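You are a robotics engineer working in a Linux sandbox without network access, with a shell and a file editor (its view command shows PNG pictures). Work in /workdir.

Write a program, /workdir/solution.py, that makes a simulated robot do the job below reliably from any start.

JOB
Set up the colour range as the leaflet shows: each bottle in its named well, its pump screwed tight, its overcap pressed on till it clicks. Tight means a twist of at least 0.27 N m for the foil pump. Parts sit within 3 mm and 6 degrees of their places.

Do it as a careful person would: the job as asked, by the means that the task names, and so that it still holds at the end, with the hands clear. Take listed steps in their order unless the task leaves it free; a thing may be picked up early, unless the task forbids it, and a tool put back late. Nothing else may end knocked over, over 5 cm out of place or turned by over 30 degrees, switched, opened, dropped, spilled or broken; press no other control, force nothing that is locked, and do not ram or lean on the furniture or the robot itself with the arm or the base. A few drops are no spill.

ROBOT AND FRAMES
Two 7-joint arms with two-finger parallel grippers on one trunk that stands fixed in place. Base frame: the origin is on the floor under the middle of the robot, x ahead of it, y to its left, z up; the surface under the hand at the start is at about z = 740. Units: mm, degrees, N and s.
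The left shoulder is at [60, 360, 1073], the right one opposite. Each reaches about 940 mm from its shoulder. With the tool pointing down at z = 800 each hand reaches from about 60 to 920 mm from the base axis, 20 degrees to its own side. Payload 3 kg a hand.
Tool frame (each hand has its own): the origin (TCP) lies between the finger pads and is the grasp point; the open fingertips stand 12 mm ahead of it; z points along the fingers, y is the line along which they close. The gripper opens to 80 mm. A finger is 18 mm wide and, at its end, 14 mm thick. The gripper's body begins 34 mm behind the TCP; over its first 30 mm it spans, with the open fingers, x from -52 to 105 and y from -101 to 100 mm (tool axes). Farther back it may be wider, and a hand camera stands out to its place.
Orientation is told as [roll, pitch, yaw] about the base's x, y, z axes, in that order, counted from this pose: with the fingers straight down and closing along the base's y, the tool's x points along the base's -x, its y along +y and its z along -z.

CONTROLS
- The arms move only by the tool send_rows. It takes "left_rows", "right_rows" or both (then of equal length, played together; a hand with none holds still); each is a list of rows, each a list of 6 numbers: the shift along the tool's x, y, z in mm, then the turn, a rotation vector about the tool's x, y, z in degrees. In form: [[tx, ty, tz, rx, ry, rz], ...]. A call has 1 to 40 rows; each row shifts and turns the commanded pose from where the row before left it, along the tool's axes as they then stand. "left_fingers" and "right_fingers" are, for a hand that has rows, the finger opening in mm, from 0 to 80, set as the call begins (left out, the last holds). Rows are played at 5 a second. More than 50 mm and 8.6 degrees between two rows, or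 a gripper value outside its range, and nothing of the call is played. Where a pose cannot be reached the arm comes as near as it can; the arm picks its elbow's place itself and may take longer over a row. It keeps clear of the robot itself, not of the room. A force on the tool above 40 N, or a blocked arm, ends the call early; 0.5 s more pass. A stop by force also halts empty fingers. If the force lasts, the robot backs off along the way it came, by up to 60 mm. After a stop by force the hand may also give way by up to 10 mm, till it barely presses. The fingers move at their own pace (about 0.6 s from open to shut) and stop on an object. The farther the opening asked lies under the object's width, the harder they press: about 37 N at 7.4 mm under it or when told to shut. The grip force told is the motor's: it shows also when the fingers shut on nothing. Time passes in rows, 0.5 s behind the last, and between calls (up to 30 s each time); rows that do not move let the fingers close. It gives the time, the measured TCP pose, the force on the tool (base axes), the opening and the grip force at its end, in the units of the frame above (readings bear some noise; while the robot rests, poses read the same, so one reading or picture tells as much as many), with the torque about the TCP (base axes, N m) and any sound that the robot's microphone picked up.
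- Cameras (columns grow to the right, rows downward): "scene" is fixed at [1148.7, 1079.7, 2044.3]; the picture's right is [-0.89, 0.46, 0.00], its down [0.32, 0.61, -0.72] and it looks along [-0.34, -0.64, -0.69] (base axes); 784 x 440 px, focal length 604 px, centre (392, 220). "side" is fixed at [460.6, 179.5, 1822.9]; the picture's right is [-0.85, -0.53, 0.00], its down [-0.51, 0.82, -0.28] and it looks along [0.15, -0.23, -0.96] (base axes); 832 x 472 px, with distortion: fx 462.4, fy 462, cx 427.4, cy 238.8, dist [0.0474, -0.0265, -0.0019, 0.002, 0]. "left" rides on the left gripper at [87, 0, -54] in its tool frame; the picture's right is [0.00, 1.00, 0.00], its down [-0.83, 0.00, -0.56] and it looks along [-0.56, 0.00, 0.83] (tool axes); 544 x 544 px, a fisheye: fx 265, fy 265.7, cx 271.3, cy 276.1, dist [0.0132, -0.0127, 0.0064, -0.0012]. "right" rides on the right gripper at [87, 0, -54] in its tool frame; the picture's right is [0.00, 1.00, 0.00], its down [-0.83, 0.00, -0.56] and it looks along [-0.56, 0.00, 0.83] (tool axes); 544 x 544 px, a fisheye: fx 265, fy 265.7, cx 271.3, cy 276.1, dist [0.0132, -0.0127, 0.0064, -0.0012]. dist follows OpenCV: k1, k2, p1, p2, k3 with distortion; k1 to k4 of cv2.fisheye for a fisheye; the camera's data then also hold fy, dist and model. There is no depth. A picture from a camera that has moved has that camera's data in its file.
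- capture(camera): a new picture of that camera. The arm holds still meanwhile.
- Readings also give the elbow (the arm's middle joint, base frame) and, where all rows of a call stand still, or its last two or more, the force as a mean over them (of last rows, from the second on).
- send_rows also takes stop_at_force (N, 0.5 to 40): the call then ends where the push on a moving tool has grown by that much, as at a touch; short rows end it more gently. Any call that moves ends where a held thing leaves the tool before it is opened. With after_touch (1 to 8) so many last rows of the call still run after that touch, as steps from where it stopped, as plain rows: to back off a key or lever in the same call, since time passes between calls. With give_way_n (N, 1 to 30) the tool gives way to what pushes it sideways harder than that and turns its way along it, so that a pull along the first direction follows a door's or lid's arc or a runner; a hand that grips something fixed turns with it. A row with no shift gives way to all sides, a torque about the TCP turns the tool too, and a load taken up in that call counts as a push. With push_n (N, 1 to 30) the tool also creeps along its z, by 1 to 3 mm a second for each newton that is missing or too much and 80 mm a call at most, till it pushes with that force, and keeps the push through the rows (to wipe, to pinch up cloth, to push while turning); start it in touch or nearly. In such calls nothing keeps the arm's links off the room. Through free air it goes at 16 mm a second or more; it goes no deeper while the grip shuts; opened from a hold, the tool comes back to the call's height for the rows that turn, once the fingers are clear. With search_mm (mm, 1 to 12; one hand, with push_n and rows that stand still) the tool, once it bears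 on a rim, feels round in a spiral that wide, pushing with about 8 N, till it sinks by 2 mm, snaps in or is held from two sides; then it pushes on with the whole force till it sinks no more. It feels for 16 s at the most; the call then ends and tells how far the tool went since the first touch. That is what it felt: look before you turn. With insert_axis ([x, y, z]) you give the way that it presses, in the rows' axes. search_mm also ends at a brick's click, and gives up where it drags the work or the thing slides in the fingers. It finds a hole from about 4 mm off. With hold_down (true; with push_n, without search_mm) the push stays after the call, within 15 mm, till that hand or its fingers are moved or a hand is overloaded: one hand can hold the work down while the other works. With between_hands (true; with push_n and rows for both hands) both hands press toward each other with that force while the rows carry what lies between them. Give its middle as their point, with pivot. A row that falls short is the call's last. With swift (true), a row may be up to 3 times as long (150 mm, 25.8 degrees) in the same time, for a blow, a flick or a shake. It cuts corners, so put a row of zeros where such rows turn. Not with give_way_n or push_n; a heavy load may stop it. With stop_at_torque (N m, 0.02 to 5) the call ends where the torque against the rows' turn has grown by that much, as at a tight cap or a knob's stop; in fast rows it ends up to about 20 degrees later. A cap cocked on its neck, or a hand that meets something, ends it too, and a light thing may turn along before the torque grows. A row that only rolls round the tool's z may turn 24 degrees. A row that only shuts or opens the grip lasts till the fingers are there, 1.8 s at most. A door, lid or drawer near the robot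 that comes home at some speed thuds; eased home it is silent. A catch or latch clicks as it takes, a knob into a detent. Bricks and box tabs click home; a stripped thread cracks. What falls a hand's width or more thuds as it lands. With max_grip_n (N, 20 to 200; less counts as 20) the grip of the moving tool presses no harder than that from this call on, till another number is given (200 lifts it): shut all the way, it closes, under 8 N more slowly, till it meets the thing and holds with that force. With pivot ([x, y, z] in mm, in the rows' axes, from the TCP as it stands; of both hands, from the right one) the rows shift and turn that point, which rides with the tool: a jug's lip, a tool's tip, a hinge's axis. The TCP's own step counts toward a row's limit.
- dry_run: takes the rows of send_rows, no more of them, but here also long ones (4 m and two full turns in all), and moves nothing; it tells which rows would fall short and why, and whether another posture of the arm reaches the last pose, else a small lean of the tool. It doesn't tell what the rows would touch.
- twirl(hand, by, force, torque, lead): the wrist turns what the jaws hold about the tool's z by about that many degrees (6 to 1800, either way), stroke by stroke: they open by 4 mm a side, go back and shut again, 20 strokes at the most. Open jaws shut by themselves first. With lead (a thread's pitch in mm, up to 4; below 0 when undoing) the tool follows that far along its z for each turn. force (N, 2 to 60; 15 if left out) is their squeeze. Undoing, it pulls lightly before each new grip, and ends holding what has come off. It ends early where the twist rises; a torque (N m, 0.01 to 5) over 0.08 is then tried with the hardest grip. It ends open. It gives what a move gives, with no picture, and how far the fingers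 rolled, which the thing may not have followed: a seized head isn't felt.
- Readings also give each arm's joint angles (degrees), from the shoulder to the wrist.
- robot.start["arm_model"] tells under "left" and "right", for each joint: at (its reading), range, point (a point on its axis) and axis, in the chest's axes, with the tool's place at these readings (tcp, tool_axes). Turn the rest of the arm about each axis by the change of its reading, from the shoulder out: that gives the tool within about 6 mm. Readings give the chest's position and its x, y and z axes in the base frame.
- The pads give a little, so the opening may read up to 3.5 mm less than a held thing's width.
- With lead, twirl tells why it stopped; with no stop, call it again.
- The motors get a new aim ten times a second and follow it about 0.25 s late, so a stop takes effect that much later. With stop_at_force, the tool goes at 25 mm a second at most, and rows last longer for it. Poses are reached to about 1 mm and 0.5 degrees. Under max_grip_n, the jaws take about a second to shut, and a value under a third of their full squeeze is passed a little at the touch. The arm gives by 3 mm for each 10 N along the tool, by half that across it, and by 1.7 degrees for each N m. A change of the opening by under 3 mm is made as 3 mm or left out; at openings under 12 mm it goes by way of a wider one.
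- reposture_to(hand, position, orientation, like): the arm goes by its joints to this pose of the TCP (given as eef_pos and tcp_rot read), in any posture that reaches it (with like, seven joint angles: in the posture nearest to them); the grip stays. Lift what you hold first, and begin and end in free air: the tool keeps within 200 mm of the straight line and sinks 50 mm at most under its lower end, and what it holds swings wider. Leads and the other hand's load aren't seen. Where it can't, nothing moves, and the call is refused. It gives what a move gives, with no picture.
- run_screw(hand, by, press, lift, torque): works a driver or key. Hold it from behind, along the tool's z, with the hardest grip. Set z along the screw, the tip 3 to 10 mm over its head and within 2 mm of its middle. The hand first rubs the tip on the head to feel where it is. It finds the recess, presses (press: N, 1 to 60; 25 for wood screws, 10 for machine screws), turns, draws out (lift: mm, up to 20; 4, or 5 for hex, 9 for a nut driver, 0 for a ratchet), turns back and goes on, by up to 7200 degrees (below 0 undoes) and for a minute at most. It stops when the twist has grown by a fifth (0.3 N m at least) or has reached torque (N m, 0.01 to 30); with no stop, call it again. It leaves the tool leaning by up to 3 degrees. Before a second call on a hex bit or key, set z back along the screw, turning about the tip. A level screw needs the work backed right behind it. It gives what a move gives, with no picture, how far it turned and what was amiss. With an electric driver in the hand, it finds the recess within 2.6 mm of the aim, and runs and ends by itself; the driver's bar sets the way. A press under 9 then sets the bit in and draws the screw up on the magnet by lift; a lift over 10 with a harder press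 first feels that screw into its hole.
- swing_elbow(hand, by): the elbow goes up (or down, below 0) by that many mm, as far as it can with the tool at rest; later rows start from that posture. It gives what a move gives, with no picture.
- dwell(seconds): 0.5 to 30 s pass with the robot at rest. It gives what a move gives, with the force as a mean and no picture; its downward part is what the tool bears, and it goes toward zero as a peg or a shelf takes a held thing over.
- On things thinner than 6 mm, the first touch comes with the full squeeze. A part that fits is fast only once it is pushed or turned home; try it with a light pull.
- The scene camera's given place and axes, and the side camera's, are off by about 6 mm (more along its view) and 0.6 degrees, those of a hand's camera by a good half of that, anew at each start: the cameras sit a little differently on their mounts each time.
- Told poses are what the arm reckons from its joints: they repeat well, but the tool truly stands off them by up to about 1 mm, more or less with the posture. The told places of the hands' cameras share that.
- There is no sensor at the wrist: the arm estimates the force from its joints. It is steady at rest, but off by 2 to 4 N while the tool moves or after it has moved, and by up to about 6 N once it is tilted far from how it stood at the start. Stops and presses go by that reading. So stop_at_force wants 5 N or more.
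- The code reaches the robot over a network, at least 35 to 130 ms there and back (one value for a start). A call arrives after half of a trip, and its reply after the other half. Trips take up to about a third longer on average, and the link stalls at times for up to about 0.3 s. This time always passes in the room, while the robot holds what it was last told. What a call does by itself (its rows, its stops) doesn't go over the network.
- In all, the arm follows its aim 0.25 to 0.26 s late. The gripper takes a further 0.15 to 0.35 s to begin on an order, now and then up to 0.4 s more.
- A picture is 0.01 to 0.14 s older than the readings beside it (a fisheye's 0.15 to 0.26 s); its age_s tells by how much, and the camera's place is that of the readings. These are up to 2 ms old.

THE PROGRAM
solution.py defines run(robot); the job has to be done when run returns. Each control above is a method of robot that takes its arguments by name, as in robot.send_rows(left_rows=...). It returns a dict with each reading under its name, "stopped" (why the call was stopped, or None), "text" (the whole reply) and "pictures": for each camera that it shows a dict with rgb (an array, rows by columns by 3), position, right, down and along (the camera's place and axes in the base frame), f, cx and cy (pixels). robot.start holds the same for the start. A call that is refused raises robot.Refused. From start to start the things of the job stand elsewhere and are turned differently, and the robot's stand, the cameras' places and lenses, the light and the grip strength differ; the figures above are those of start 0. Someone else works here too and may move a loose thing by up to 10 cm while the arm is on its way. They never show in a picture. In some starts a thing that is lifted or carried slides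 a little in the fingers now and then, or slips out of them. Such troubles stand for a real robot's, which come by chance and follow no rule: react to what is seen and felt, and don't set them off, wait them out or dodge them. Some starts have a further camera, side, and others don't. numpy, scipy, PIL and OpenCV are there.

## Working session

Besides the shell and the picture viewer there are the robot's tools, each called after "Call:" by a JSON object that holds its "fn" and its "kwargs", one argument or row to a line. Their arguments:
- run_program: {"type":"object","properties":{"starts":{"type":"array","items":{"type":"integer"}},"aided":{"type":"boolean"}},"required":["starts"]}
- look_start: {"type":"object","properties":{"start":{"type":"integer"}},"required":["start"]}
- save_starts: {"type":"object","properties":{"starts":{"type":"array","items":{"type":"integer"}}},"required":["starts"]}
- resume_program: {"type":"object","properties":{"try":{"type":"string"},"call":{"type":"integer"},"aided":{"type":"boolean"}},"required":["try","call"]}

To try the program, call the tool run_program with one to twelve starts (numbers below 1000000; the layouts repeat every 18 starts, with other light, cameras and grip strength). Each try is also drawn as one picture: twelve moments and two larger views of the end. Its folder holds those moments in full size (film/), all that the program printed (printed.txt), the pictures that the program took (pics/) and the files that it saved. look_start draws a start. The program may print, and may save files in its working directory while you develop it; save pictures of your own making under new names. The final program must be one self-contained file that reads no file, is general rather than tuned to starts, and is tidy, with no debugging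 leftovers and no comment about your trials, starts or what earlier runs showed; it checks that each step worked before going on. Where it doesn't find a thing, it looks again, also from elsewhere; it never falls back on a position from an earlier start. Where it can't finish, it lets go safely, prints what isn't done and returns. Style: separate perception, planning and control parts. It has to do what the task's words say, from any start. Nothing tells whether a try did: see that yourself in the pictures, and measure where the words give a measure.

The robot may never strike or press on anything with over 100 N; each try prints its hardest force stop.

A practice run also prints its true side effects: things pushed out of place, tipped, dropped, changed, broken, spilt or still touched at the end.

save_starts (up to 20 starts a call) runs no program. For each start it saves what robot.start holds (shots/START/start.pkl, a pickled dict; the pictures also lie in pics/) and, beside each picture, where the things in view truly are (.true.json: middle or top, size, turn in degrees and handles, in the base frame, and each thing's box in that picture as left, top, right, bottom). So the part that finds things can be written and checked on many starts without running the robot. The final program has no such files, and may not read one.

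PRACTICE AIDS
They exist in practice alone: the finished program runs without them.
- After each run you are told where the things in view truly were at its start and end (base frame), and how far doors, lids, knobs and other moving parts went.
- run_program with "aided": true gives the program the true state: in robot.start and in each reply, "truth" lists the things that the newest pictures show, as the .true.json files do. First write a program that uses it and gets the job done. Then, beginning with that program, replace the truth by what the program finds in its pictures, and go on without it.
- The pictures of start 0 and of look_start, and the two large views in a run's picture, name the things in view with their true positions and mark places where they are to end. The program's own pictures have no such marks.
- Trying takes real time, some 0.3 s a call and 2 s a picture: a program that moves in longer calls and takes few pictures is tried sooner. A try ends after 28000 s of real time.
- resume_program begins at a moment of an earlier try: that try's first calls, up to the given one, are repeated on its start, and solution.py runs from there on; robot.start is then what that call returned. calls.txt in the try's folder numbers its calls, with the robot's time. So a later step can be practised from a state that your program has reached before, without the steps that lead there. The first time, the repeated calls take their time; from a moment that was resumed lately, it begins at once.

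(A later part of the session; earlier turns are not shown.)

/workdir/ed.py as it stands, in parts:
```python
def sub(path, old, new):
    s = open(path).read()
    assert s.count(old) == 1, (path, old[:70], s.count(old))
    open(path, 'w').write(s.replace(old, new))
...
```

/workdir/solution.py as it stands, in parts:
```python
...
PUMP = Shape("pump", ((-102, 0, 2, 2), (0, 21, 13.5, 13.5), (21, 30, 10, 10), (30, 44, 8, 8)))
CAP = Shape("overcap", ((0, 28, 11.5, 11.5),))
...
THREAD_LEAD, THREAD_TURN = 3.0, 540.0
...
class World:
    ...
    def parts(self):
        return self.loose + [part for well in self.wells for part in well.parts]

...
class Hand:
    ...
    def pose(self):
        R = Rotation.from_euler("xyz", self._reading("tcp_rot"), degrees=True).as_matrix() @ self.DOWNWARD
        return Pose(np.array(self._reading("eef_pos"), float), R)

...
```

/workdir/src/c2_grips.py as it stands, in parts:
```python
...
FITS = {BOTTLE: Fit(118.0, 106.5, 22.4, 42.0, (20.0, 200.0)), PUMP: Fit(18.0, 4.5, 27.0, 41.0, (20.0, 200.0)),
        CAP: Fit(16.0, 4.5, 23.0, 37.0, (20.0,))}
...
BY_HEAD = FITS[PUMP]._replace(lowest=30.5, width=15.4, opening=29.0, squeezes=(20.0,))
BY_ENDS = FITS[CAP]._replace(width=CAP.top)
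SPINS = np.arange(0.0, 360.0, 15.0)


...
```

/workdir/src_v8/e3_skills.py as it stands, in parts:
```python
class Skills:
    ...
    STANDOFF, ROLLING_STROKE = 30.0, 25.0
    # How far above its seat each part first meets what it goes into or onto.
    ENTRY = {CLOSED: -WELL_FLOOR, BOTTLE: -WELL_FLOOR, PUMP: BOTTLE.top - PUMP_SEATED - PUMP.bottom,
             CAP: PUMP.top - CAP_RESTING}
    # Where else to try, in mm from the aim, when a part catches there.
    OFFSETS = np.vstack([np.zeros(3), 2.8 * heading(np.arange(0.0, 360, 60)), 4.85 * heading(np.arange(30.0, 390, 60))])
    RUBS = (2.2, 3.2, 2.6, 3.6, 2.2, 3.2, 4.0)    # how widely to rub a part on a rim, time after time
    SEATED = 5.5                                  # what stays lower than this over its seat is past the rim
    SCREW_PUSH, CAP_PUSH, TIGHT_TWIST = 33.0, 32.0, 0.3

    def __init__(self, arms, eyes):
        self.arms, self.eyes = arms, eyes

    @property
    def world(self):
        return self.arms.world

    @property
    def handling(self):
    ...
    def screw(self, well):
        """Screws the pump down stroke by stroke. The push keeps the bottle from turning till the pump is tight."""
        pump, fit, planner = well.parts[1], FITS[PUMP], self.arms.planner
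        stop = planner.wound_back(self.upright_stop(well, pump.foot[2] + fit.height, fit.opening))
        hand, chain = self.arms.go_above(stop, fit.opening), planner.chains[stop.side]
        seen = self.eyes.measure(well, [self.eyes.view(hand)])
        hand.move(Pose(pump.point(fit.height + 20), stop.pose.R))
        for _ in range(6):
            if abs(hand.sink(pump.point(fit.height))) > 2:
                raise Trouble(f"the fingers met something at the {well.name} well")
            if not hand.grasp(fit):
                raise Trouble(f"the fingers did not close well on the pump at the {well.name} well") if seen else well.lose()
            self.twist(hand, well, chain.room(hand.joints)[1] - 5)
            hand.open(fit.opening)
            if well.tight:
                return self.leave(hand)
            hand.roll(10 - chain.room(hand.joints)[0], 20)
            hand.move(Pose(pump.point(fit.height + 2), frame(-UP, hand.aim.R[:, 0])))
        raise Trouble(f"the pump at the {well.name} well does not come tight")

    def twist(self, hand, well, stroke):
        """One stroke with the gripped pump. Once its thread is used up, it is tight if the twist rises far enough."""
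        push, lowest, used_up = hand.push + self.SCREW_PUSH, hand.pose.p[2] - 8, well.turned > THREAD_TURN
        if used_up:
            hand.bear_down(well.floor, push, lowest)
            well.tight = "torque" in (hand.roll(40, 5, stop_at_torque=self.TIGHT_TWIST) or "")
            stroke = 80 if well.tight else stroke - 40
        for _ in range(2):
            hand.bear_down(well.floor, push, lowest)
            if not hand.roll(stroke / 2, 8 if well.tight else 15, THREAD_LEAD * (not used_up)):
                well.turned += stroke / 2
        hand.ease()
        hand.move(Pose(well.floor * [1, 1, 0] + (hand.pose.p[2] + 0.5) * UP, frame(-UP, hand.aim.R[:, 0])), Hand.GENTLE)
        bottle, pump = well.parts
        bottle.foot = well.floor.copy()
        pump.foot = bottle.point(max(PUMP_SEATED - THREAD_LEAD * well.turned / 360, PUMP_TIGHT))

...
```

```bash
cd /workdir && cat src/e2_eyes.py && cat src/e4_job.py
```

```text
class Eyes:
    """Takes views with the hands' cameras, and keeps the world up to date with them."""
    # Viewpoints: a target in the station's frame, then the camera's azimuth, elevation and distance from it.
    PLINTH_VIEWS = (((0, 0, 0), 180, 62, 330), ((0, 30, 0), 110, 55, 290), ((0, 10, 0), 180, 85, 250),
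                    ((0, 20, 0), 240, 58, 280), ((0, 40, 0), 160, 40, 350))
    NEAR_VIEWS = (((200, 60, 60), 170, 40, 400), ((-110, 160, -15), 180, 70, 290))
    FAR_VIEWS = (((-110, 400, -15), 180, 70, 290), ((-40, 340, -15), 100, 52, 340), ((30, 500, -15), 180, 70, 290),
                 ((130, 380, -15), 180, 68, 300), ((70, 180, -15), 180, 72, 290), ((-50, 290, -15), 250, 55, 320))
    RACK_VIEWS = (((-117, 300, 100), 180, 55, 220), ((-110, 60, -15), 180, 75, 290))
    USUAL_AREA, WHOLE_AREA = Box(-225, 330, -200, 640, 0), Box(-225, 400, -640, 640, 0)
    # The proof that a guess needs to be worth a closer look, to be believed after that, and to be believed without it.
    FAINT = {CLOSED: 0.03, BOTTLE: 0.03, PUMP: 0.06, CAP: 0.03}
    PROVED = {CLOSED: 0.1, BOTTLE: 0.1, PUMP: 0.12, CAP: 0.15}
    PLAIN = 0.13
    LEANING = 0.05                  # the gain in proof that shows a part to lean on something
    STILL_THERE, GONE = 0.10, 0.03  # the certainty that a known part needs from close by, and from afar
    SLID, SHIFTED = 0.12, 0.2       # gains in certainty: for a held part's slide down, and for any other shift

    def __init__(self, arms):
        self.arms = arms
        self.mounts = {side: np.zeros(6) for side in SIDES}
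        self.white = None
        self.fruitless = Counter()  # searches for each shape

    @property
    def world(self):
        return self.arms.world

    def view(self, hand):
        view = View(hand.picture(), hand.pose, hand.width, hand.load)
        view.pose = view.mounted(self.mounts[hand.side])
        return view

    def fit(self, part, views, reach):
        """The part's tracing where the views show it, with an eye to what hides it."""
        floor = part.foot[2] if part.shape is PUMP and not part.lying else self.world.ground(part.middle)
        return refit(part, views, reach, self.world.parts, floor - 1)

    def look(self, wish, sides=SIDES, subject=None):
        """A view from about the wished place, by the hand that can best take it; None if none can."""
        arms = self.arms
        relief, blinds = arms.relief(), arms.relief(without=[subject])
        stops = [arms.planner.viewpoint(hand.side, relief, blinds, wish, hand.joints, hand.load, hand.width)
                 for hand in map(arms.hands.get, sides)]
        stop = min(filter(None, stops), key=lambda stop: stop.cost + 4 * (stop.side != arms.active), default=None)
        if stop is None:
            return None
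        try:
            hand = arms.go_above(stop)
            if np.linalg.norm(hand.pose.p - stop.pose.p) > 5:
                hand.move(stop.pose, Hand.LADEN)
        except Trouble as trouble:
            return print(f"{trouble}; doing without that view")
        return self.view(hand)

    def looks(self, wishes, sides=SIDES, subject=None):
        return list(filter(None, (self.look(wish, sides, subject) for wish in wishes)))

    def tour(self, side, spots, swing=0.0):
        """Views by one hand; the right one takes them mirrored."""
        station, sign = self.world.station, 1 if side == "left" else -1
        return self.looks([Wish(station.outer(np.array(target) * [1, sign, 1]),
                                bearing(station.R[:, 0]) + sign * (azimuth + swing), elevation, distance)
                           for target, azimuth, elevation, distance in spots], [side])

    def find_station(self):
        """Finds the station roughly, in the first pictures or else in new ones from over the table."""
        arms = self.arms
        views = [View(picture, arms.hands[name].pose if name in SIDES else None)
                 for name, picture in arms.link.robot.start["pictures"].items()]
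        station = locate_station(views)
        for hand, _ in itertools.product(arms.hands.values(), range(3)):
            if station is None:
                hand.move(Pose(hand.aim.p + 15 * UP, hand.aim.R @ turn([0, 1, 0], 12.0)))
                views.append(self.view(hand))
                station = locate_station(views)
        if station is None:
            raise Stuck("the plinth with the wells is not to be seen")
        arms.world = World(station)

    def get_bearings(self):
        """Surveys the table; if that fails, again from other sides."""
        self.find_station()
        for swing in (0, 20, -20):
            try:
                return self.survey(swing)
            except Trouble as trouble:
                print(f"{trouble}; looking anew")
        raise Stuck("the table cannot be made out")

    def survey(self, swing):
        """Measures the station and the cameras' mounts, and finds the leaflet and the parts."""
        near = {"right": self.tour("right", self.PLINTH_VIEWS, swing)}
        wide = {"right": self.tour("right", self.RACK_VIEWS, swing)}
        near["left"] = self.tour("left", self.PLINTH_VIEWS, swing)
        wide["left"] = self.tour("left", self.NEAR_VIEWS + self.FAR_VIEWS, swing)
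        station, self.mounts, misfits = calibrate(self.world.station, near)
        if np.median(misfits) > 0.8:
            raise Trouble("the plinth's edges do not fit the pictures")
        for side in SIDES:
            for view in near[side] + wide[side]:
                view.pose = view.mounted(self.mounts[side])
        views = near["right"] + wide["right"] + near["left"] + wide["left"]
        self.arms.world = world = World(station)
        world.leaflet = locate_leaflet(station, near["right"][::2] + near["left"][::2] + wide["left"][::5])
        self.white = white_point(world, views)
        for shape in SHAPES:
            self.note(shape, views, self.USUAL_AREA, self.PLAIN)

    def guesses(self, shape, views, area):
        """While a part of that shape is missing: tracings of what may be one, for one kind of place after the other."""
        if self.world.missing(shape):
            yield [self.fit(perch, views, 3.0) for perch in self.world.perches(shape)]
        for lying in {PUMP: (True,), CAP: (True, False)}.get(shape, (False, True)):
            if self.world.missing(shape):
                yield find_parts(self.world, shape, lying, views, area)
        if self.world.missing(shape) and shape is PUMP:
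            yield find_leaning_pumps(self.world, views, area)

    def inspect(self, part):
        """The best tracing of a part in new views from close by: at rest about there, or else leaning on something."""
        world = self.world
        views = self.looks(Wish(part.middle, azimuth, 62, 200) for azimuth in (115.0, 180.0, 245.0))
        ways = [at_rest(world, part.shape, True, [*part.middle[:2], bearing(part.axis) + end]) for end in (0, 180)] \
            if part.lying else [part] + [perch for perch in world.perches(part.shape) if perch.overlaps(part)]
        rests = [self.fit(way, views, 10.0 if way.lying else 3.0) for way in ways]
        resting = max(rests, key=lambda tracing: tracing.proof)
        leans = [refit_freely(way, views, world.parts) for way in (part, resting.part) if part.shape is not CAP]
        if part.shape is PUMP:
            x, y, _ = world.station.inner(part.middle)
            leans += find_leaning_pumps(world, views, Box(x - 50, x + 50, y - 50, y + 50, 0))
        return max([resting] + leans, key=lambda tracing: tracing.proof + self.LEANING * (tracing is resting))

    def note(self, shape, views, area, plain=math.inf):
        """Adds the missing parts of a shape that the views show; after a closer look, unless their proof is plain."""
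        world = self.world
        doubles = world.all_loose(shape)
        for found in self.guesses(shape, views, area):
            for tracing in distinct(found)[:world.missing(shape) + 2]:
                if not world.missing(shape) or tracing.proof < self.FAINT[shape]:
                    break
                if tracing.proof < plain or (tracing.part.lying and shape is not CAP):
                    tracing = self.inspect(tracing.part)
                    if tracing.proof < self.PROVED[shape] / (1 + self.fruitless[shape] / 2) or world.knows(tracing.part):
                        continue
                part = tracing.part
                part.oriented = shape is not CAP or not part.lying
                if shape in BOTTLES:
                    part.tints = tint_misfit(part, [trace[0] for trace in tracing.traces], self.white)
                    while doubles:
                        self.recheck(doubles.pop())
                world.add(part)
        if shape in BOTTLES:
            name_bottles(world, shape)

    def recheck(self, bottle):
        """Forgets a known bottle that is no longer in its place: it may be the one that has turned up elsewhere."""
        views = self.looks(Wish(bottle.middle, azimuth, 62, 200) for azimuth in (135.0, 225.0))
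        if views and self.fit(bottle, views, 3.0).certainty < self.GONE:
            self.world.forget(bottle)

    def search_near(self, lost):
        """Looks round the place where a part went missing: whether its neighbours are still there, and for what is not."""
        world, station = self.world, self.world.station
        x, y, _ = np.clip(station.inner(lost.middle), [-170, -600, 0], [120, 600, 0])
        spot = station.outer([x, y, MAT.top])
        views = self.looks(Wish(spot + 45 * heading(azimuth), azimuth, 68, 300) for azimuth in (90.0, 160.0, 200.0, 270.0))
        if lost.shape is PUMP:      # it may well be caught high up, on the rack or on a bottle
            views += self.looks(Wish(spot + 140 * UP, azimuth, 58, 260) for azimuth in (120.0, 240.0))
        for part in [part for part in world.loose if part.distance(spot) < 180]:
            if self.fit(part, views, 3.0).certainty < self.GONE and part.colour != "clear":
                world.forget(part)
        for shape in SHAPES:
            self.note(shape, views, Box(x - 240, x + 240, y - 240, y + 240, 0))

    def search(self, shape):
        """Looks all over the table for the missing parts of a shape, unless that has been in vain twice."""
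        views = []
        for swing, side in itertools.product(((0, 35), (-25, 18), ())[self.fruitless[shape]], SIDES):
            if self.world.missing(shape):
                views += self.tour(side, self.PLINTH_VIEWS[1:4] + self.RACK_VIEWS + self.FAR_VIEWS, swing)
                self.note(shape, views, self.WHOLE_AREA)
        self.fruitless[shape] += bool(views and self.world.missing(shape))
        self.world.searched = self.fruitless[BOTTLE] > 1

    def confirm(self, part, views, reach=6.0):
        """Corrects a loose part's place by the views. If it is not there, it counts as missing."""
        tracing = self.fit(part, views, reach)
        faint = part.colour == "clear" or np.linalg.norm(part.middle - views[-1].pose.p) > 7 * part.shape.top
        if tracing.certainty < self.STILL_THERE / (1 + faint):
            raise self.world.forget(part)
        # The flatter the sight, the less it tells of how far away the part is.
        level = np.mean([unit(part.middle - view.pose.p) for view in views], 0) * [1, 1, 0]
        part.foot, part.axis = tracing.part.foot - level * (level @ (tracing.part.middle - part.middle)), tracing.part.axis

    def measure(self, well, views, least=STILL_THERE):
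        """Corrects the place of what stands in a well, and tells whether its top part is to be seen there."""
        shift, certainty = refit_stack(well, views, self.world.parts, self.world.station.p[2] - 1)
        for part in well.parts:
            part.foot = part.foot + shift
        return certainty > least

    def check_well(self, well, hand):
        """Looks whether a well's top part stands there, if need be from more sides. A clear bottle hardly shows."""
        top = well.parts[-1]
        if not self.measure(well, [self.view(hand)]) and top.colour != "clear":
            wishes = [Wish(top.point(top.shape.top - 15), azimuth, 50, 170) for azimuth in (135, 180, 225)]
            views = self.looks(wishes, [hand.side], top)
            if views and not self.measure(well, views, self.STILL_THERE / 2):
                raise well.lose()

    def leaning(self, well):
        """Looks whether a bottle has come to lean in its well; tells where its handle then is, or None."""
        views = self.looks(Wish(well.floor + PUMP_TIGHT * UP, azimuth, 52, 220) for azimuth in (135, 180, 225))
        upright, tipped = refit_lean(well, views, self.world.parts, self.world.station.p[2] - 1)
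        shown = tipped.certainty > max(upright.certainty, self.GONE) + self.LEANING
        return tipped.part if shown and angle_between(tipped.part.axis, UP) > WELL_LEAN else None

    def check_grip(self, hand, views):
        """Corrects where the load sits in the fingers. That it slid down is believed sooner than any other shift."""
        held, gain = refit_held(hand.load, views)
        down = -hand.pose.R[2]
        slide = (held.middle - hand.load.middle) @ down
        if gain > self.SHIFTED:
            hand.load.move_to(held)
        elif gain > self.SLID and slide > 2.5:
            hand.load.foot = hand.load.foot + slide * down

    def orient(self, cap):
        """Looks at a lying overcap from both ends, till it is plain which one is open."""
        views = []
        for swing, elevation in ((0, 70), (22, 66), (-22, 74), (8, 62)):
            views += self.looks((Wish(cap.middle, bearing(cap.axis) + end + swing, elevation, 165) for end in (0, 180)),
                                subject=cap)
            self.confirm(cap, views)
            vote = foot_is_open(cap, views)
            if abs(vote) > 0.12:
                break
        cap.move_to(cap.turned_round() if vote < 0 else cap)
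        cap.oriented = True


class Job:
    """The order of the work, and what to do when a step goes wrong."""
    TRIES = 8

    def __init__(self, robot):
        self.arms = Arms(robot)
        self.eyes = Eyes(self.arms)
        self.skills = Skills(self.arms, self.eyes)
        self.lost = None    # a part that has just gone missing

    @property
    def world(self):
        return self.arms.world

    @property
    def handling(self):
        return self.skills.handling

    def work(self):
        """All bottles first, then all pumps, then all overcaps. Where a step fails twice, the other wells go first."""
        self.eyes.get_bearings()
        steps = {CLOSED: self.put_back, BOTTLE: self.stand_bottle, PUMP: self.fit_pump, CAP: self.fit_cap}
        failures = Counter()
        while due := [well for well in self.world.wells if well.due and failures[well, well.due] < self.TRIES]:
            well = min(due, key=lambda well: (SHAPES.index(well.due), failures[well, well.due] // 2))
            shape = well.due
            failures[well, shape] += not self.attempt(steps[shape], well)
        for well in self.world.wells:
            well.doubted = True
            self.attempt(self.review, well) or self.attempt(self.review, well)

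    def attempt(self, step, well):
        """Clears up after the last trouble, if there was one, and does a step at a well; tells whether that went well."""
        try:
            self.free_hand()
            if self.lost is not None:
                lost, self.lost = self.lost, None
                self.eyes.search_near(lost)
            step(well)
            return True
        except Trouble as trouble:
            print(f"{trouble}; trying anew")
            self.lost = trouble.part if isinstance(trouble, Gone) else self.lost
            for other in self.world.wells:
                other.doubted = True
            return False

    def review(self, well):
        """If it is in doubt, makes sure that a well's bottle stands upright."""
        for _ in range(3):
            if well.parts and well.doubted:
                handle = self.eyes.leaning(well)
                well.doubted = well.leans = handle is not None
                if well.leans:
                    print(f"the {well.name} bottle leans; standing it upright")
                    self.skills.set_upright(well, handle)

    def free_hand(self):
        """After a step that broke off: the hand lets go of what it only grips, and sets down what it carries."""
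        hand = self.arms.hands[self.arms.active]
        if hand.load is not None and not hand.squeezing:
            self.lost = self.skills.release(hand)
        hand.ease()
        if hand.load is not None:
            self.arms.rise(hand)
            self.skills.put_down(hand, self.handling.refuge(hand.side, hand.load, hand.pose, hand.joints, self.arms.relief()))
        elif hand.squeezing:
            hand.open(hand.width + 12)

    def loose(self, shape):
        """The loose parts of a shape, after a search for those that are missing."""
        self.eyes.search(shape)
        return self.world.all_loose(shape)

    def final_relief(self, without=None):
        """The table as it will be when the last overcap is fetched."""
        return Relief(self.world, self.world.finished() + [cap for cap in self.world.all_loose(CAP) if cap is not without])

    def lay_aside(self, part, goal, shun=(), limit=math.inf):
        """Moves a part to a free spot from which it can be brought to the goal, if there is a way under that cost."""
        now = self.arms.relief(without=[part])
        later = self.final_relief(part) if part.shape is CAP else now
        transfer = self.handling.detour(part, goal, now, later, self.goal_relief(goal), shun)
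        if transfer is None or transfer.cost > limit:
            return False
        self.skills.put_down(self.skills.pick(transfer), transfer.goal)
        return True

    def goal_relief(self, goal):
        return self.arms.relief(without=[part for part in self.world.parts
                                         if part.shape not in BOTTLES and part.distance(goal.foot) < 8])

    def within_reach(self, part):
        """Whether a grip fits the part even with all the wells filled."""
        others = [other for other in self.world.loose if other is not part]
        return self.handling.pick_cost(part, Relief(self.world, others + self.world.finished())) < math.inf

    def clearings(self, part):
        """Runs of wells that can be emptied, the shortest first; each with the table as it then is round the part."""
        movable = [well for well in self.world.wells if well.parts and (well.tight or not well.has(PUMP))]
        runs = [[]] + [movable[first:last] for first, last in itertools.combinations(range(len(movable) + 1), 2)]
        return [(wells, self.arms.relief(without=[part] + [other for well in wells for other in well.parts]))
                for wells in sorted(runs, key=len)]

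    def make_room(self, part, plan):
        """Takes as few bottles out of their wells as it needs for `plan` to find a way; tells that way, or None."""
        for wells, relief in self.clearings(part):
            if plan(relief):
                for well in wells:
                    bottle = well.give_up()
                    self.world.loose.append(bottle)
                    self.lay_aside(bottle, well.seat(bottle.shape), [part])
                return plan(self.arms.relief(without=[part]))
        return None

    def free_up(self, part, goal):
        """Does what helps to free a part that is hemmed in: lays it aside, or else rolls it a little. Tells if it did."""
        def detour(relief):
            return self.handling.pick_cost(part, relief) < math.inf and self.handling.detour(part, goal, relief, relief, relief)

        if self.make_room(part, detour):
            return self.lay_aside(part, goal)
        way = self.handling.way_to_roll(part, self.clearings(part)[-1][1])
        if way is None:
            return False
        stroke = Skills.ROLLING_STROKE * way
        stop = self.make_room(part, lambda relief: self.handling.on_crest(part, stroke, relief))
        if stop:
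            self.skills.roll_along(part, stop, stroke)
            self.eyes.search_near(part)
        return bool(stop)

    def fetch(self, choose, well, shape):
        """Picks up one of the parts that `choose` gives, in a grip in which it can be put into its seat at the well."""
        goal = well.seat(shape)
        for detours in range(3):
            parts = choose()
            if not parts:
                raise Trouble(f"no {shape.name} is found for the {well.name} well")
            parts = [part for part in parts if not part.lying and part.distance(well.floor) < 8] or parts
            reliefs = {part: self.arms.relief(without=[part]) for part in parts}
            best = cheapest(self.handling.transfer(part, [goal], reliefs[part], self.goal_relief(goal)) for part in parts)
            if best and (best.cost < Handling.EASY or detours):
                break
            part = min(parts, key=lambda part: self.handling.pick_cost(part, reliefs[part]))
            if detours == 2 or not self.lay_aside(part, goal, limit=best.cost - 1 if best else math.inf):
                break
        if best is None:
            for _ in range(4):
                parts = choose()
                if any(self.within_reach(part) for part in parts) or not any(self.free_up(part, goal) for part in parts):
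                    break
            raise Trouble(f"no {shape.name} could be brought straight to the {well.name} well")
        return self.skills.pick(best)

    def rescue_caps(self, well):
        """Moves the overcaps that would be out of reach once the wells are filled, and the bottles that hinder that."""
        wells = dict(zip(WELL_NAMES, self.world.wells))
        for cap in self.world.all_loose(CAP) if self.eyes.fruitless[CAP] else self.loose(CAP):
            if cap.distance(well.floor) < 200 and self.handling.pick_cost(cap, self.final_relief(cap)) > Handling.CRAMPED:
                for bottle in sorted(self.world.all_loose(BOTTLE), key=lambda bottle: bottle.distance(cap.middle)) + [None]:
                    if self.lay_aside(cap, wells["blue"].finished()[2]) or not bottle or bottle.distance(cap.middle) > 190:
                        break
                    self.lay_aside(bottle, wells[bottle.colour].seat(BOTTLE), [cap])

    def put_back(self, well):
        """Stands a well's own bottle in it, bare or closed."""
        shape = well.due
        hand = self.fetch(lambda: [bottle for bottle in self.loose(shape) if bottle.colour == well.name], well, shape)
        self.skills.insert(hand, well)

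    def stand_bottle(self, well):
        self.eyes.search(BOTTLE)
        self.rescue_caps(well)
        self.put_back(well)

    def next_pumps(self):
        """A pump that lies about, before those that hang nearest to the plinth."""
        return sorted(self.loose(PUMP), key=lambda pump: (not pump.lying, pump.distance(self.world.station.p)))[:2]

    def fit_pump(self, well):
        self.eyes.search(PUMP)
        self.review(well)
        if not well.has(PUMP):
            hand = self.fetch(self.next_pumps, well, PUMP)
            self.skills.insert(hand, well)
        self.skills.screw(well)

    def oriented_caps(self):
        for cap in self.loose(CAP):
            if not cap.oriented:
                self.eyes.orient(cap)
        return self.world.all_loose(CAP)

    def fit_cap(self, well):
        self.eyes.search(CAP)
        self.review(well)
        if not well.has(CAP):
            hand, snaps = self.fetch(self.oriented_caps, well, CAP), self.arms.link.snaps
            self.skills.insert(hand, well)
            well.clicked = self.arms.link.snaps > snaps
        if not well.clicked:
            self.skills.press(well)

    def finish(self):
        """Lets go, takes both hands out of the way, and tells what is left undone."""
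        if self.world is None:
            print("Not done: nothing was set up.")
            return
        for _ in range(3):
            try:
                self.free_hand()
                for side in SIDES:
                    self.arms.park(side)
                break
            except Trouble as trouble:
                print(trouble)
        lacks = {CLOSED: "no bottle", BOTTLE: "no bottle", PUMP: "no tight pump", CAP: "no clicked overcap"}
        undone = [f"the {well.name} well has {lacks[well.due]}" for well in self.world.wells if well.due]
        undone += [f"the {well.name} bottle leans" for well in self.world.wells if well.leans]
        print(f"Not done: {'; '.join(undone)}." if undone else "The colour range is set up.")


def run(robot):
    job = Job(robot)
    try:
        job.work()
    except Exception as trouble:    # whatever stops the work, the hands still have to let go safely
        print(f"Cannot go on: {trouble}")
    job.finish()
```

```bash
cd /workdir && cat src/a_model.py
```

```text
"""Sets up the colour range: bottles into their wells, pumps screwed tight, overcaps clicked on.

The file has five parts: the model of the things, perception, planning, control and the job.
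Lengths are in mm, angles in degrees unless a name says otherwise, forces in N.
"""
import copy
import itertools
import math
import warnings
from collections import Counter
from dataclasses import dataclass, field, replace
from functools import cached_property
from typing import NamedTuple

import cv2
import numpy as np
from scipy import ndimage
from scipy.optimize import least_squares, linear_sum_assignment
from scipy.spatial.transform import Rotation, Slerp

# ======================================================================================
# Model: geometry, and the shapes of the things and of the hand
# ======================================================================================

UP = np.array([0.0, 0.0, 1.0])
SIDES = ("left", "right")


class Trouble(Exception):
    """A step went wrong in a way that a fresh look and another try may mend."""


class Gone(Trouble):
    """A part is not where it should be."""

    def __init__(self, part):
        super().__init__(f"the {part} is not where it was")
        self.part = part


class Refusal(Trouble):
    """The robot would not take an order, and nothing has moved."""


class Stuck(Exception):
    """There is no way to go on with this step."""


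def unit(v):
    v = np.asarray(v, float)
    return v / (np.linalg.norm(v, axis=-1, keepdims=True) + 1e-12)


def dot(a, b):
    return (a * b).sum(-1)


def heading(angle):
    """Level unit vector(s) at that angle from the x axis."""
    a = np.radians(angle)
    return np.stack([np.cos(a), np.sin(a), np.zeros_like(a)], -1)


def bearing(v):
    return np.degrees(np.arctan2(v[..., 1], v[..., 0]))


def angle_between(a, b):
    return np.degrees(np.arccos(np.clip(dot(unit(a), unit(b)), -1, 1)))


def turn(axis, angle):
    """Rotation matrix (or matrices) about an axis."""
    return Rotation.from_rotvec(np.radians(angle)[..., None] * unit(axis)).as_matrix()


def frame(z, x):
    """Axes with that z, and with x as near to the given one as can be."""
    z = unit(z)
    x = unit(x - z * dot(x, z)[..., None])
    z = np.broadcast_to(z, x.shape)
    return np.stack([x, np.cross(z, x), z], -1)


def across(axis):
    """Some unit vector at a right angle to the axis: the most upward one, if it lies."""
    axis = np.asarray(axis, float)
    other = np.where(np.abs(axis[..., 2:]) < 0.9, UP, [1.0, 0.0, 0.0])
    return unit(other - axis * dot(other, axis)[..., None])


def grid(*axes):
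    """All combinations of the given values, one to a row."""
    return np.stack(np.meshgrid(*axes, indexing="ij"), -1).reshape(-1, len(axes)).astype(float)


class Pose(NamedTuple):
    """A place and axes; both may have a leading dimension, for many poses at once."""
    p: np.ndarray
    R: np.ndarray

    def at(self, index):
        return Pose(self.p[index], self.R[index])

    def shifted(self, by):
        return Pose(self.p + by, self.R)

    def raised(self, by):
        return self.shifted(np.asarray(by, float)[..., None] * UP)

    def outer(self, points):
        """From this frame into the base frame."""
        points = np.asarray(points, float)
        origin = self.p[:, None] if self.p.ndim == 2 and points.ndim == 2 else self.p
        return points @ np.swapaxes(self.R, -1, -2) + origin

    def inner(self, points):
        """From the base frame into this one."""
        return (points - self.p) @ self.R


class Shape(NamedTuple):
    """A turned part, as sections (from, to, radius at from, radius at to) along its axis."""
    name: str
    sections: tuple

    @property
    def bottom(self):
        return self.sections[0][0]

    @property
    def top(self):
        return self.sections[-1][1]

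    @property
    def radius(self):
        return self.widest[2]

    @property
    def widest(self):
        return max(self.sections, key=lambda section: section[2] + section[3])


BOTTLE = Shape("bottle", ((0, 95, 18.7, 18.7), (95, 106, 18.7, 11), (106, 125, 11.2, 11.2)))
PUMP = Shape("pump", ((-102, 0, 2, 2), (0, 21, 13.5, 13.5), (21, 30, 10, 10), (30, 44, 8, 8)))
CAP = Shape("overcap", ((0, 28, 11.5, 11.5),))
CLOSED = Shape("closed bottle", BOTTLE.sections[:2] + ((106, 130, 13.5, 13.5), (130, 157, 11.5, 11.5)))    # all in one
BOTTLES, SHAPES = (CLOSED, BOTTLE), (CLOSED, BOTTLE, PUMP, CAP)

# The station's frame has its origin on the plinth's top, in the middle well; y runs along the wells.
WELL_NAMES = ("black", "white", "blue", "amber", "clear")
WELLS = np.array([[0.0, 64.0 * (2 - i), 0.0] for i in range(5)])
WELL_RADIUS, WELL_FLOOR, WELL_PLAY, WELL_LEAN = 19.6, -17.0, 2.5, 3.0
RACK_SLOTS = np.array([[-117.3, -196.5 - 50 * i, 90.0] for i in range(5)])
PLINTH_HEIGHT = 775.0


class Box(NamedTuple):
    x0: float
    x1: float
    y0: float
    y1: float
    top: float

    @property
    def corners(self):
        return np.array([[self.x0, self.y0, self.top], [self.x1, self.y0, self.top],
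                         [self.x1, self.y1, self.top], [self.x0, self.y1, self.top]])

    def holds(self, points, margin=0.0):
        x, y = points[..., 0], points[..., 1]
        return (x > self.x0 - margin) & (x < self.x1 + margin) & (y > self.y0 - margin) & (y < self.y1 + margin)


TABLE = Box(-225, 568, -652, 650, -35)
MAT = Box(-214, 105, -440, 440, -25)
PLINTH = Box(-50, 34.7, -165.7, 165.7, 0)
RACK = Box(-141, -94, -424, -168, 90)
RACK_FOOT = Box(-149, -86, -424, -168, -20)
WALLS = (Box(-900, 900, -900, -655, 900), Box(570, 900, -900, 900, 900))
LEAFLET_WIDTH, LEAFLET_HEIGHT, LEAFLET_LEAN, LEAFLET_LEDGE = 421.0, 301.0, 30.0, 5.5

# Heights of one part's foot over that of the part that bears it.
PUMP_SEATED, PUMP_TIGHT = 113.5, 109.0
CAP_RESTING, CAP_CLICKED = 21.0, 20.0
RIM_CATCH = 10.0    # how much higher a pump or an overcap stands when it is caught on the rim that it should go over
THREAD_LEAD, THREAD_TURN = 3.0, 540.0

# The hand, in the tool's frame.
CAMERA_AT = np.array([87.0, 0.0, -54.0])
CAMERA_DIP = 56.0
FINGER_AHEAD, FINGER_HALF = 11.5, 9.0
PAD_OUTLINE = np.array([(9, 1, 9.1), (9, 9.2, 9.1), (9, 9.2, -5), (-9, 8.6, -5.5), (-9, 1, -5.5)])    # y from its face
HAND_BLOCKS = (((-19, 19), (-102, 102), (-48, -34)), ((-31, 31), (-102, 102), (-115, -48)),
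               ((-53, -28), (-20, 20), (-85, -44)), ((75, 110), (-14, 14), (-85, -50)),
               ((28, 80), (-14, 14), (-105, -80)), ((-50, 88), (-62, 62), (-150, -115)),
               ((-44, 44), (-44, 44), (-292, -150)))


def finger_blocks(opening):
    """Each finger as a slim tip and two thicker stretches behind it."""
    half = opening / 2
    steps = ((FINGER_HALF, 15, (-2, FINGER_AHEAD)), (10, 20, (-12, -2)), (10.5, 26, (-34, -12)))
    return tuple(((-x, x), tuple(sorted((side * half, side * (half + thick)))), z)
                 for side in (1, -1) for x, thick, z in steps)


@dataclass(eq=False)
class Part:
    """A bottle, pump or overcap: where its foot is, and which way its axis points from there."""
    shape: Shape
    foot: np.ndarray
    axis: np.ndarray = field(default_factory=UP.copy)
    colour: str = ""
    tints: np.ndarray = None    # of a bottle: how unlike each colour it looks
    oriented: bool = False      # of an overcap: whether its foot is known to be the open end

    def __str__(self):
        return f"{self.colour} {self.shape.name}".strip()

    def point(self, along):
        return self.foot + np.asarray(along, float)[..., None] * self.axis

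    @property
    def middle(self):
        return self.point(self.shape.top / 2)

    @property
    def lying(self):
        return bool(abs(self.axis[2]) < 0.7)

    @property
    def upside_down(self):
        return bool(self.axis[2] <= -0.7)

    def rings(self, along, radius, count=12):
        """Points on circles round the axis: one circle for each place along it."""
        axes = frame(self.axis, across(self.axis))
        circle = heading(np.arange(count) * 360 / count) @ axes.T
        return self.point(along)[:, None] + np.asarray(radius, float)[:, None, None] * circle

    def hulls(self):
        """The corners of each section."""
        return [self.rings([a, b], [ra, rb]).reshape(-1, 3) for a, b, ra, rb in self.shape.sections]

    def distance(self, points):
        """How far the points are from the part's axis, as seen from above."""
        start, span = self.point(self.shape.bottom)[:2], (self.shape.top - self.shape.bottom) * self.axis[:2]
        share = np.clip((points[..., :2] - start) @ span / (span @ span + 1e-9), 0, 1)
        return np.linalg.norm(points[..., :2] - start - share[..., None] * span, axis=-1)

    def overlaps(self, other):
        core = self.point(np.linspace(5, self.shape.top - 5, 6))
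        return other.distance(core).min() < 0.7 * (self.shape.radius + other.shape.radius)

    def seen_from(self, pose):
        return replace(self, foot=pose.inner(self.foot), axis=self.axis @ pose.R)

    def carried_by(self, pose):
        return replace(self, foot=pose.outer(self.foot), axis=pose.R @ self.axis)

    def move_to(self, other):
        self.foot, self.axis = other.foot, other.axis

    def turned_round(self):
        return replace(self, foot=self.point(self.shape.top), axis=-self.axis)

    def raised(self, by):
        return replace(self, foot=self.foot + by * UP)


@dataclass(eq=False)
class Well:
    """One well of the plinth, and how far its work has come."""
    name: str
    floor: np.ndarray
    parts: list = field(default_factory=list)
    away: list = field(default_factory=list)    # its parts, while they stand aside as one closed bottle
    turned: float = 0.0     # how far its pump has been screwed down
    tight: bool = False
    clicked: bool = False
    doubted: bool = False   # whether something has happened that may have tipped its bottle
    leans: bool = False

    def has(self, shape):
        return any(part.shape is shape for part in self.parts)

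    @property
    def due(self):
        """The shape that is to be worked on next, or None."""
        if not self.parts:
            return CLOSED if self.away else BOTTLE
        return PUMP if not self.tight else CAP if not self.clicked else None

    @property
    def handle(self):
        """The part by which all that stands in it can be held."""
        return self.parts[:2][-1]

    def seat(self, shape):
        """Where the next part, of that shape, comes to rest."""
        if shape in BOTTLES:
            return Part(shape, self.floor)
        return Part(shape, self.parts[-1].point(PUMP_SEATED if shape is PUMP else CAP_RESTING))

    def take(self, part):
        if part.shape is CLOSED:
            self.parts, self.away = self.away, []
        else:
            self.parts.append(part)

    def give_up(self):
        """Takes its bare or closed bottle off its books, and tells it."""
        bottle = replace(self.parts[0], shape=CLOSED if self.tight else BOTTLE)
        self.parts, self.away = [], self.parts if self.tight else []
        return bottle

    def lose(self):
        """Takes its top part off the books; tells the trouble that this is."""
        if len(self.parts) < 3:
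            self.turned, self.tight = 0.0, False
        return Gone(self.parts.pop())

    def finished(self):
        """The three parts as they are to end."""
        heights = {BOTTLE: 0, PUMP: PUMP_TIGHT, CAP: PUMP_TIGHT + CAP_CLICKED}
        return [Part(shape, self.floor + height * UP) for shape, height in heights.items()]


class World:
    """What is known of the table: the station, the leaflet, the loose parts and the wells."""

    def __init__(self, station):
        self.station = station
        self.leaflet = None
        self.loose, self.carried = [], []
        self.avoided = []       # rests at which a part could not be set down
        self.searched = False   # whether there is nowhere left to look for what is missing
        self.wells = [Well(name, station.outer(at + WELL_FLOOR * UP)) for name, at in zip(WELL_NAMES, WELLS)]

    @property
    def parts(self):
        return self.loose + [part for well in self.wells for part in well.parts]

    def finished(self):
        return [part for well in self.wells for part in well.finished()]

    def all_loose(self, shape):
        return [part for part in self.loose if part.shape is shape]

    def missing(self, shape):
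        known = self.parts + self.carried + [part for well in self.wells for part in well.away]
        wanted = sum(shape is not CLOSED or bool(well.away) for well in self.wells)
        return wanted - sum(part.shape is shape for part in known)

    def knows(self, part):
        """Whether the part takes the room of one that is known, other than by standing on it."""
        return any(part.overlaps(other) and abs(part.middle[2] - other.middle[2]) < 0.5 * other.shape.top for other in self.parts)

    def free_slots(self):
        """The holes of the rack in which no pump is known to hang."""
        return [slot for slot in self.station.outer(RACK_SLOTS)
                if all(np.linalg.norm(pump.foot - slot) > 20 for pump in self.all_loose(PUMP))]

    def waiting_for(self, shape):
        """The wells in which a part of that shape is the next to go."""
        return [well for well in self.wells if well.due is shape and not well.has(shape)]

    def perches(self, shape):
        """Where a part of that shape can be other than on the ground: in the rack, in a seat, or caught just over one."""
        seats = [well.seat(shape) for well in self.waiting_for(shape)]
        seats = [seat for seat in seats if not any(map(seat.overlaps, self.all_loose(shape)))]
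        return seats + [seat.raised(RIM_CATCH) for seat in seats if shape not in BOTTLES] + \
            [Part(PUMP, slot) for slot in self.free_slots() if shape is PUMP]

    def add(self, part):
        """Books a part that was found. A pump or an overcap that has fallen into its seat stays there."""
        for well in self.waiting_for(part.shape):
            if part.shape not in BOTTLES and np.linalg.norm(part.foot - well.seat(part.shape).foot) < RIM_CATCH / 2:
                return well.parts.append(well.seat(part.shape))
        self.loose.append(part)

    def forget(self, part):
        """Takes a loose part off the books; tells the trouble that this is."""
        self.loose.remove(part)
        return Gone(part)

    def ground(self, points):
        """The height of the table, mat or plinth under each point."""
        local = self.station.inner(points)
        top = np.where(PLINTH.holds(local), PLINTH.top, np.where(MAT.holds(local), MAT.top, TABLE.top))
        return self.station.p[2] + top

    def under_leaflet(self, points):
        stand = Box(0, 200, -LEAFLET_WIDTH / 2, LEAFLET_WIDTH / 2, 0)
        return np.zeros(len(points), bool) if self.leaflet is None else stand.holds(self.leaflet.inner(points))

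    def leaflet_hulls(self):
        """The leaflet on its stand, as steps; till it is found, all the room that it may take."""
        if self.leaflet is None:
            return [self.station.outer(Box(110 + 0.55 * up, 570, -450, 380, TABLE.top + up + 27).corners)
                    for up in range(0, 270, 27)]
        slope = math.tan(math.radians(LEAFLET_LEAN))
        top = LEAFLET_HEIGHT * math.cos(math.radians(LEAFLET_LEAN)) + 2
        half = LEAFLET_WIDTH / 2 + 3
        return [self.leaflet.outer(Box(slope * up - 4, 200, -half, half, up + top / 20).corners)
                for up in np.arange(20) * top / 20]

    def fixed_hulls(self):
        """What stands fixed; and, while a bottle is still to be found, all the room in which it may stand."""
        boxes = [PLINTH, RACK, RACK_FOOT, *WALLS]
        if self.missing(BOTTLE) and not self.searched:
            boxes.append(TABLE._replace(top=MAT.top + BOTTLE.top))
        return [self.station.outer(box.corners) for box in boxes] + self.leaflet_hulls()
```

```bash
cd /workdir && python - <<'E'
from ed import *
sub('src/c2_grips.py','''BY_ENDS = FITS[CAP]._replace(width=CAP.top)
''','''BY_ENDS = FITS[CAP]._replace(width=CAP.top)
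BY_COLLAR_RIM = FITS[PUMP]._replace(height=23.0)    # on the collar's upper edge the pads can push down without sliding
''')
sub('src/e3_skills.py','pump, fit, planner = well.parts[1], FITS[PUMP], self.arms.planner','pump, fit, planner = well.parts[1], BY_COLLAR_RIM, self.arms.planner')
sub('src/e3_skills.py','''    SCREW_PUSH, CAP_PUSH, TIGHT_TWIST = 33.0, 32.0, 0.3
''','''    SCREW_PUSH, CAP_PUSH, TIGHT_TWIST = 33.0, 32.0, 0.3
    SLIDE = 4.0                                   # a stroke ends once the fingers have sunk this far, lest they jam
''')
sub('src/e3_skills.py','''        push, lowest, used_up = hand.push + self.SCREW_PUSH, hand.pose.p[2] - 8, well.turned > THREAD_TURN
''','''        push, lowest, used_up = hand.push + self.SCREW_PUSH, hand.pose.p[2] - 2 * self.SLIDE, well.turned > THREAD_TURN
''')
sub('src/e3_skills.py','''                well.turned += stroke / 2
''','''                well.turned += stroke / 2
            if hand.pose.p[2] < lowest + self.SLIDE:
                break
''')
E
python build.py dev/log.py && python -c "import solution" && wc -l solution.py
```

```text
2776 lines
2775 solution.py
```

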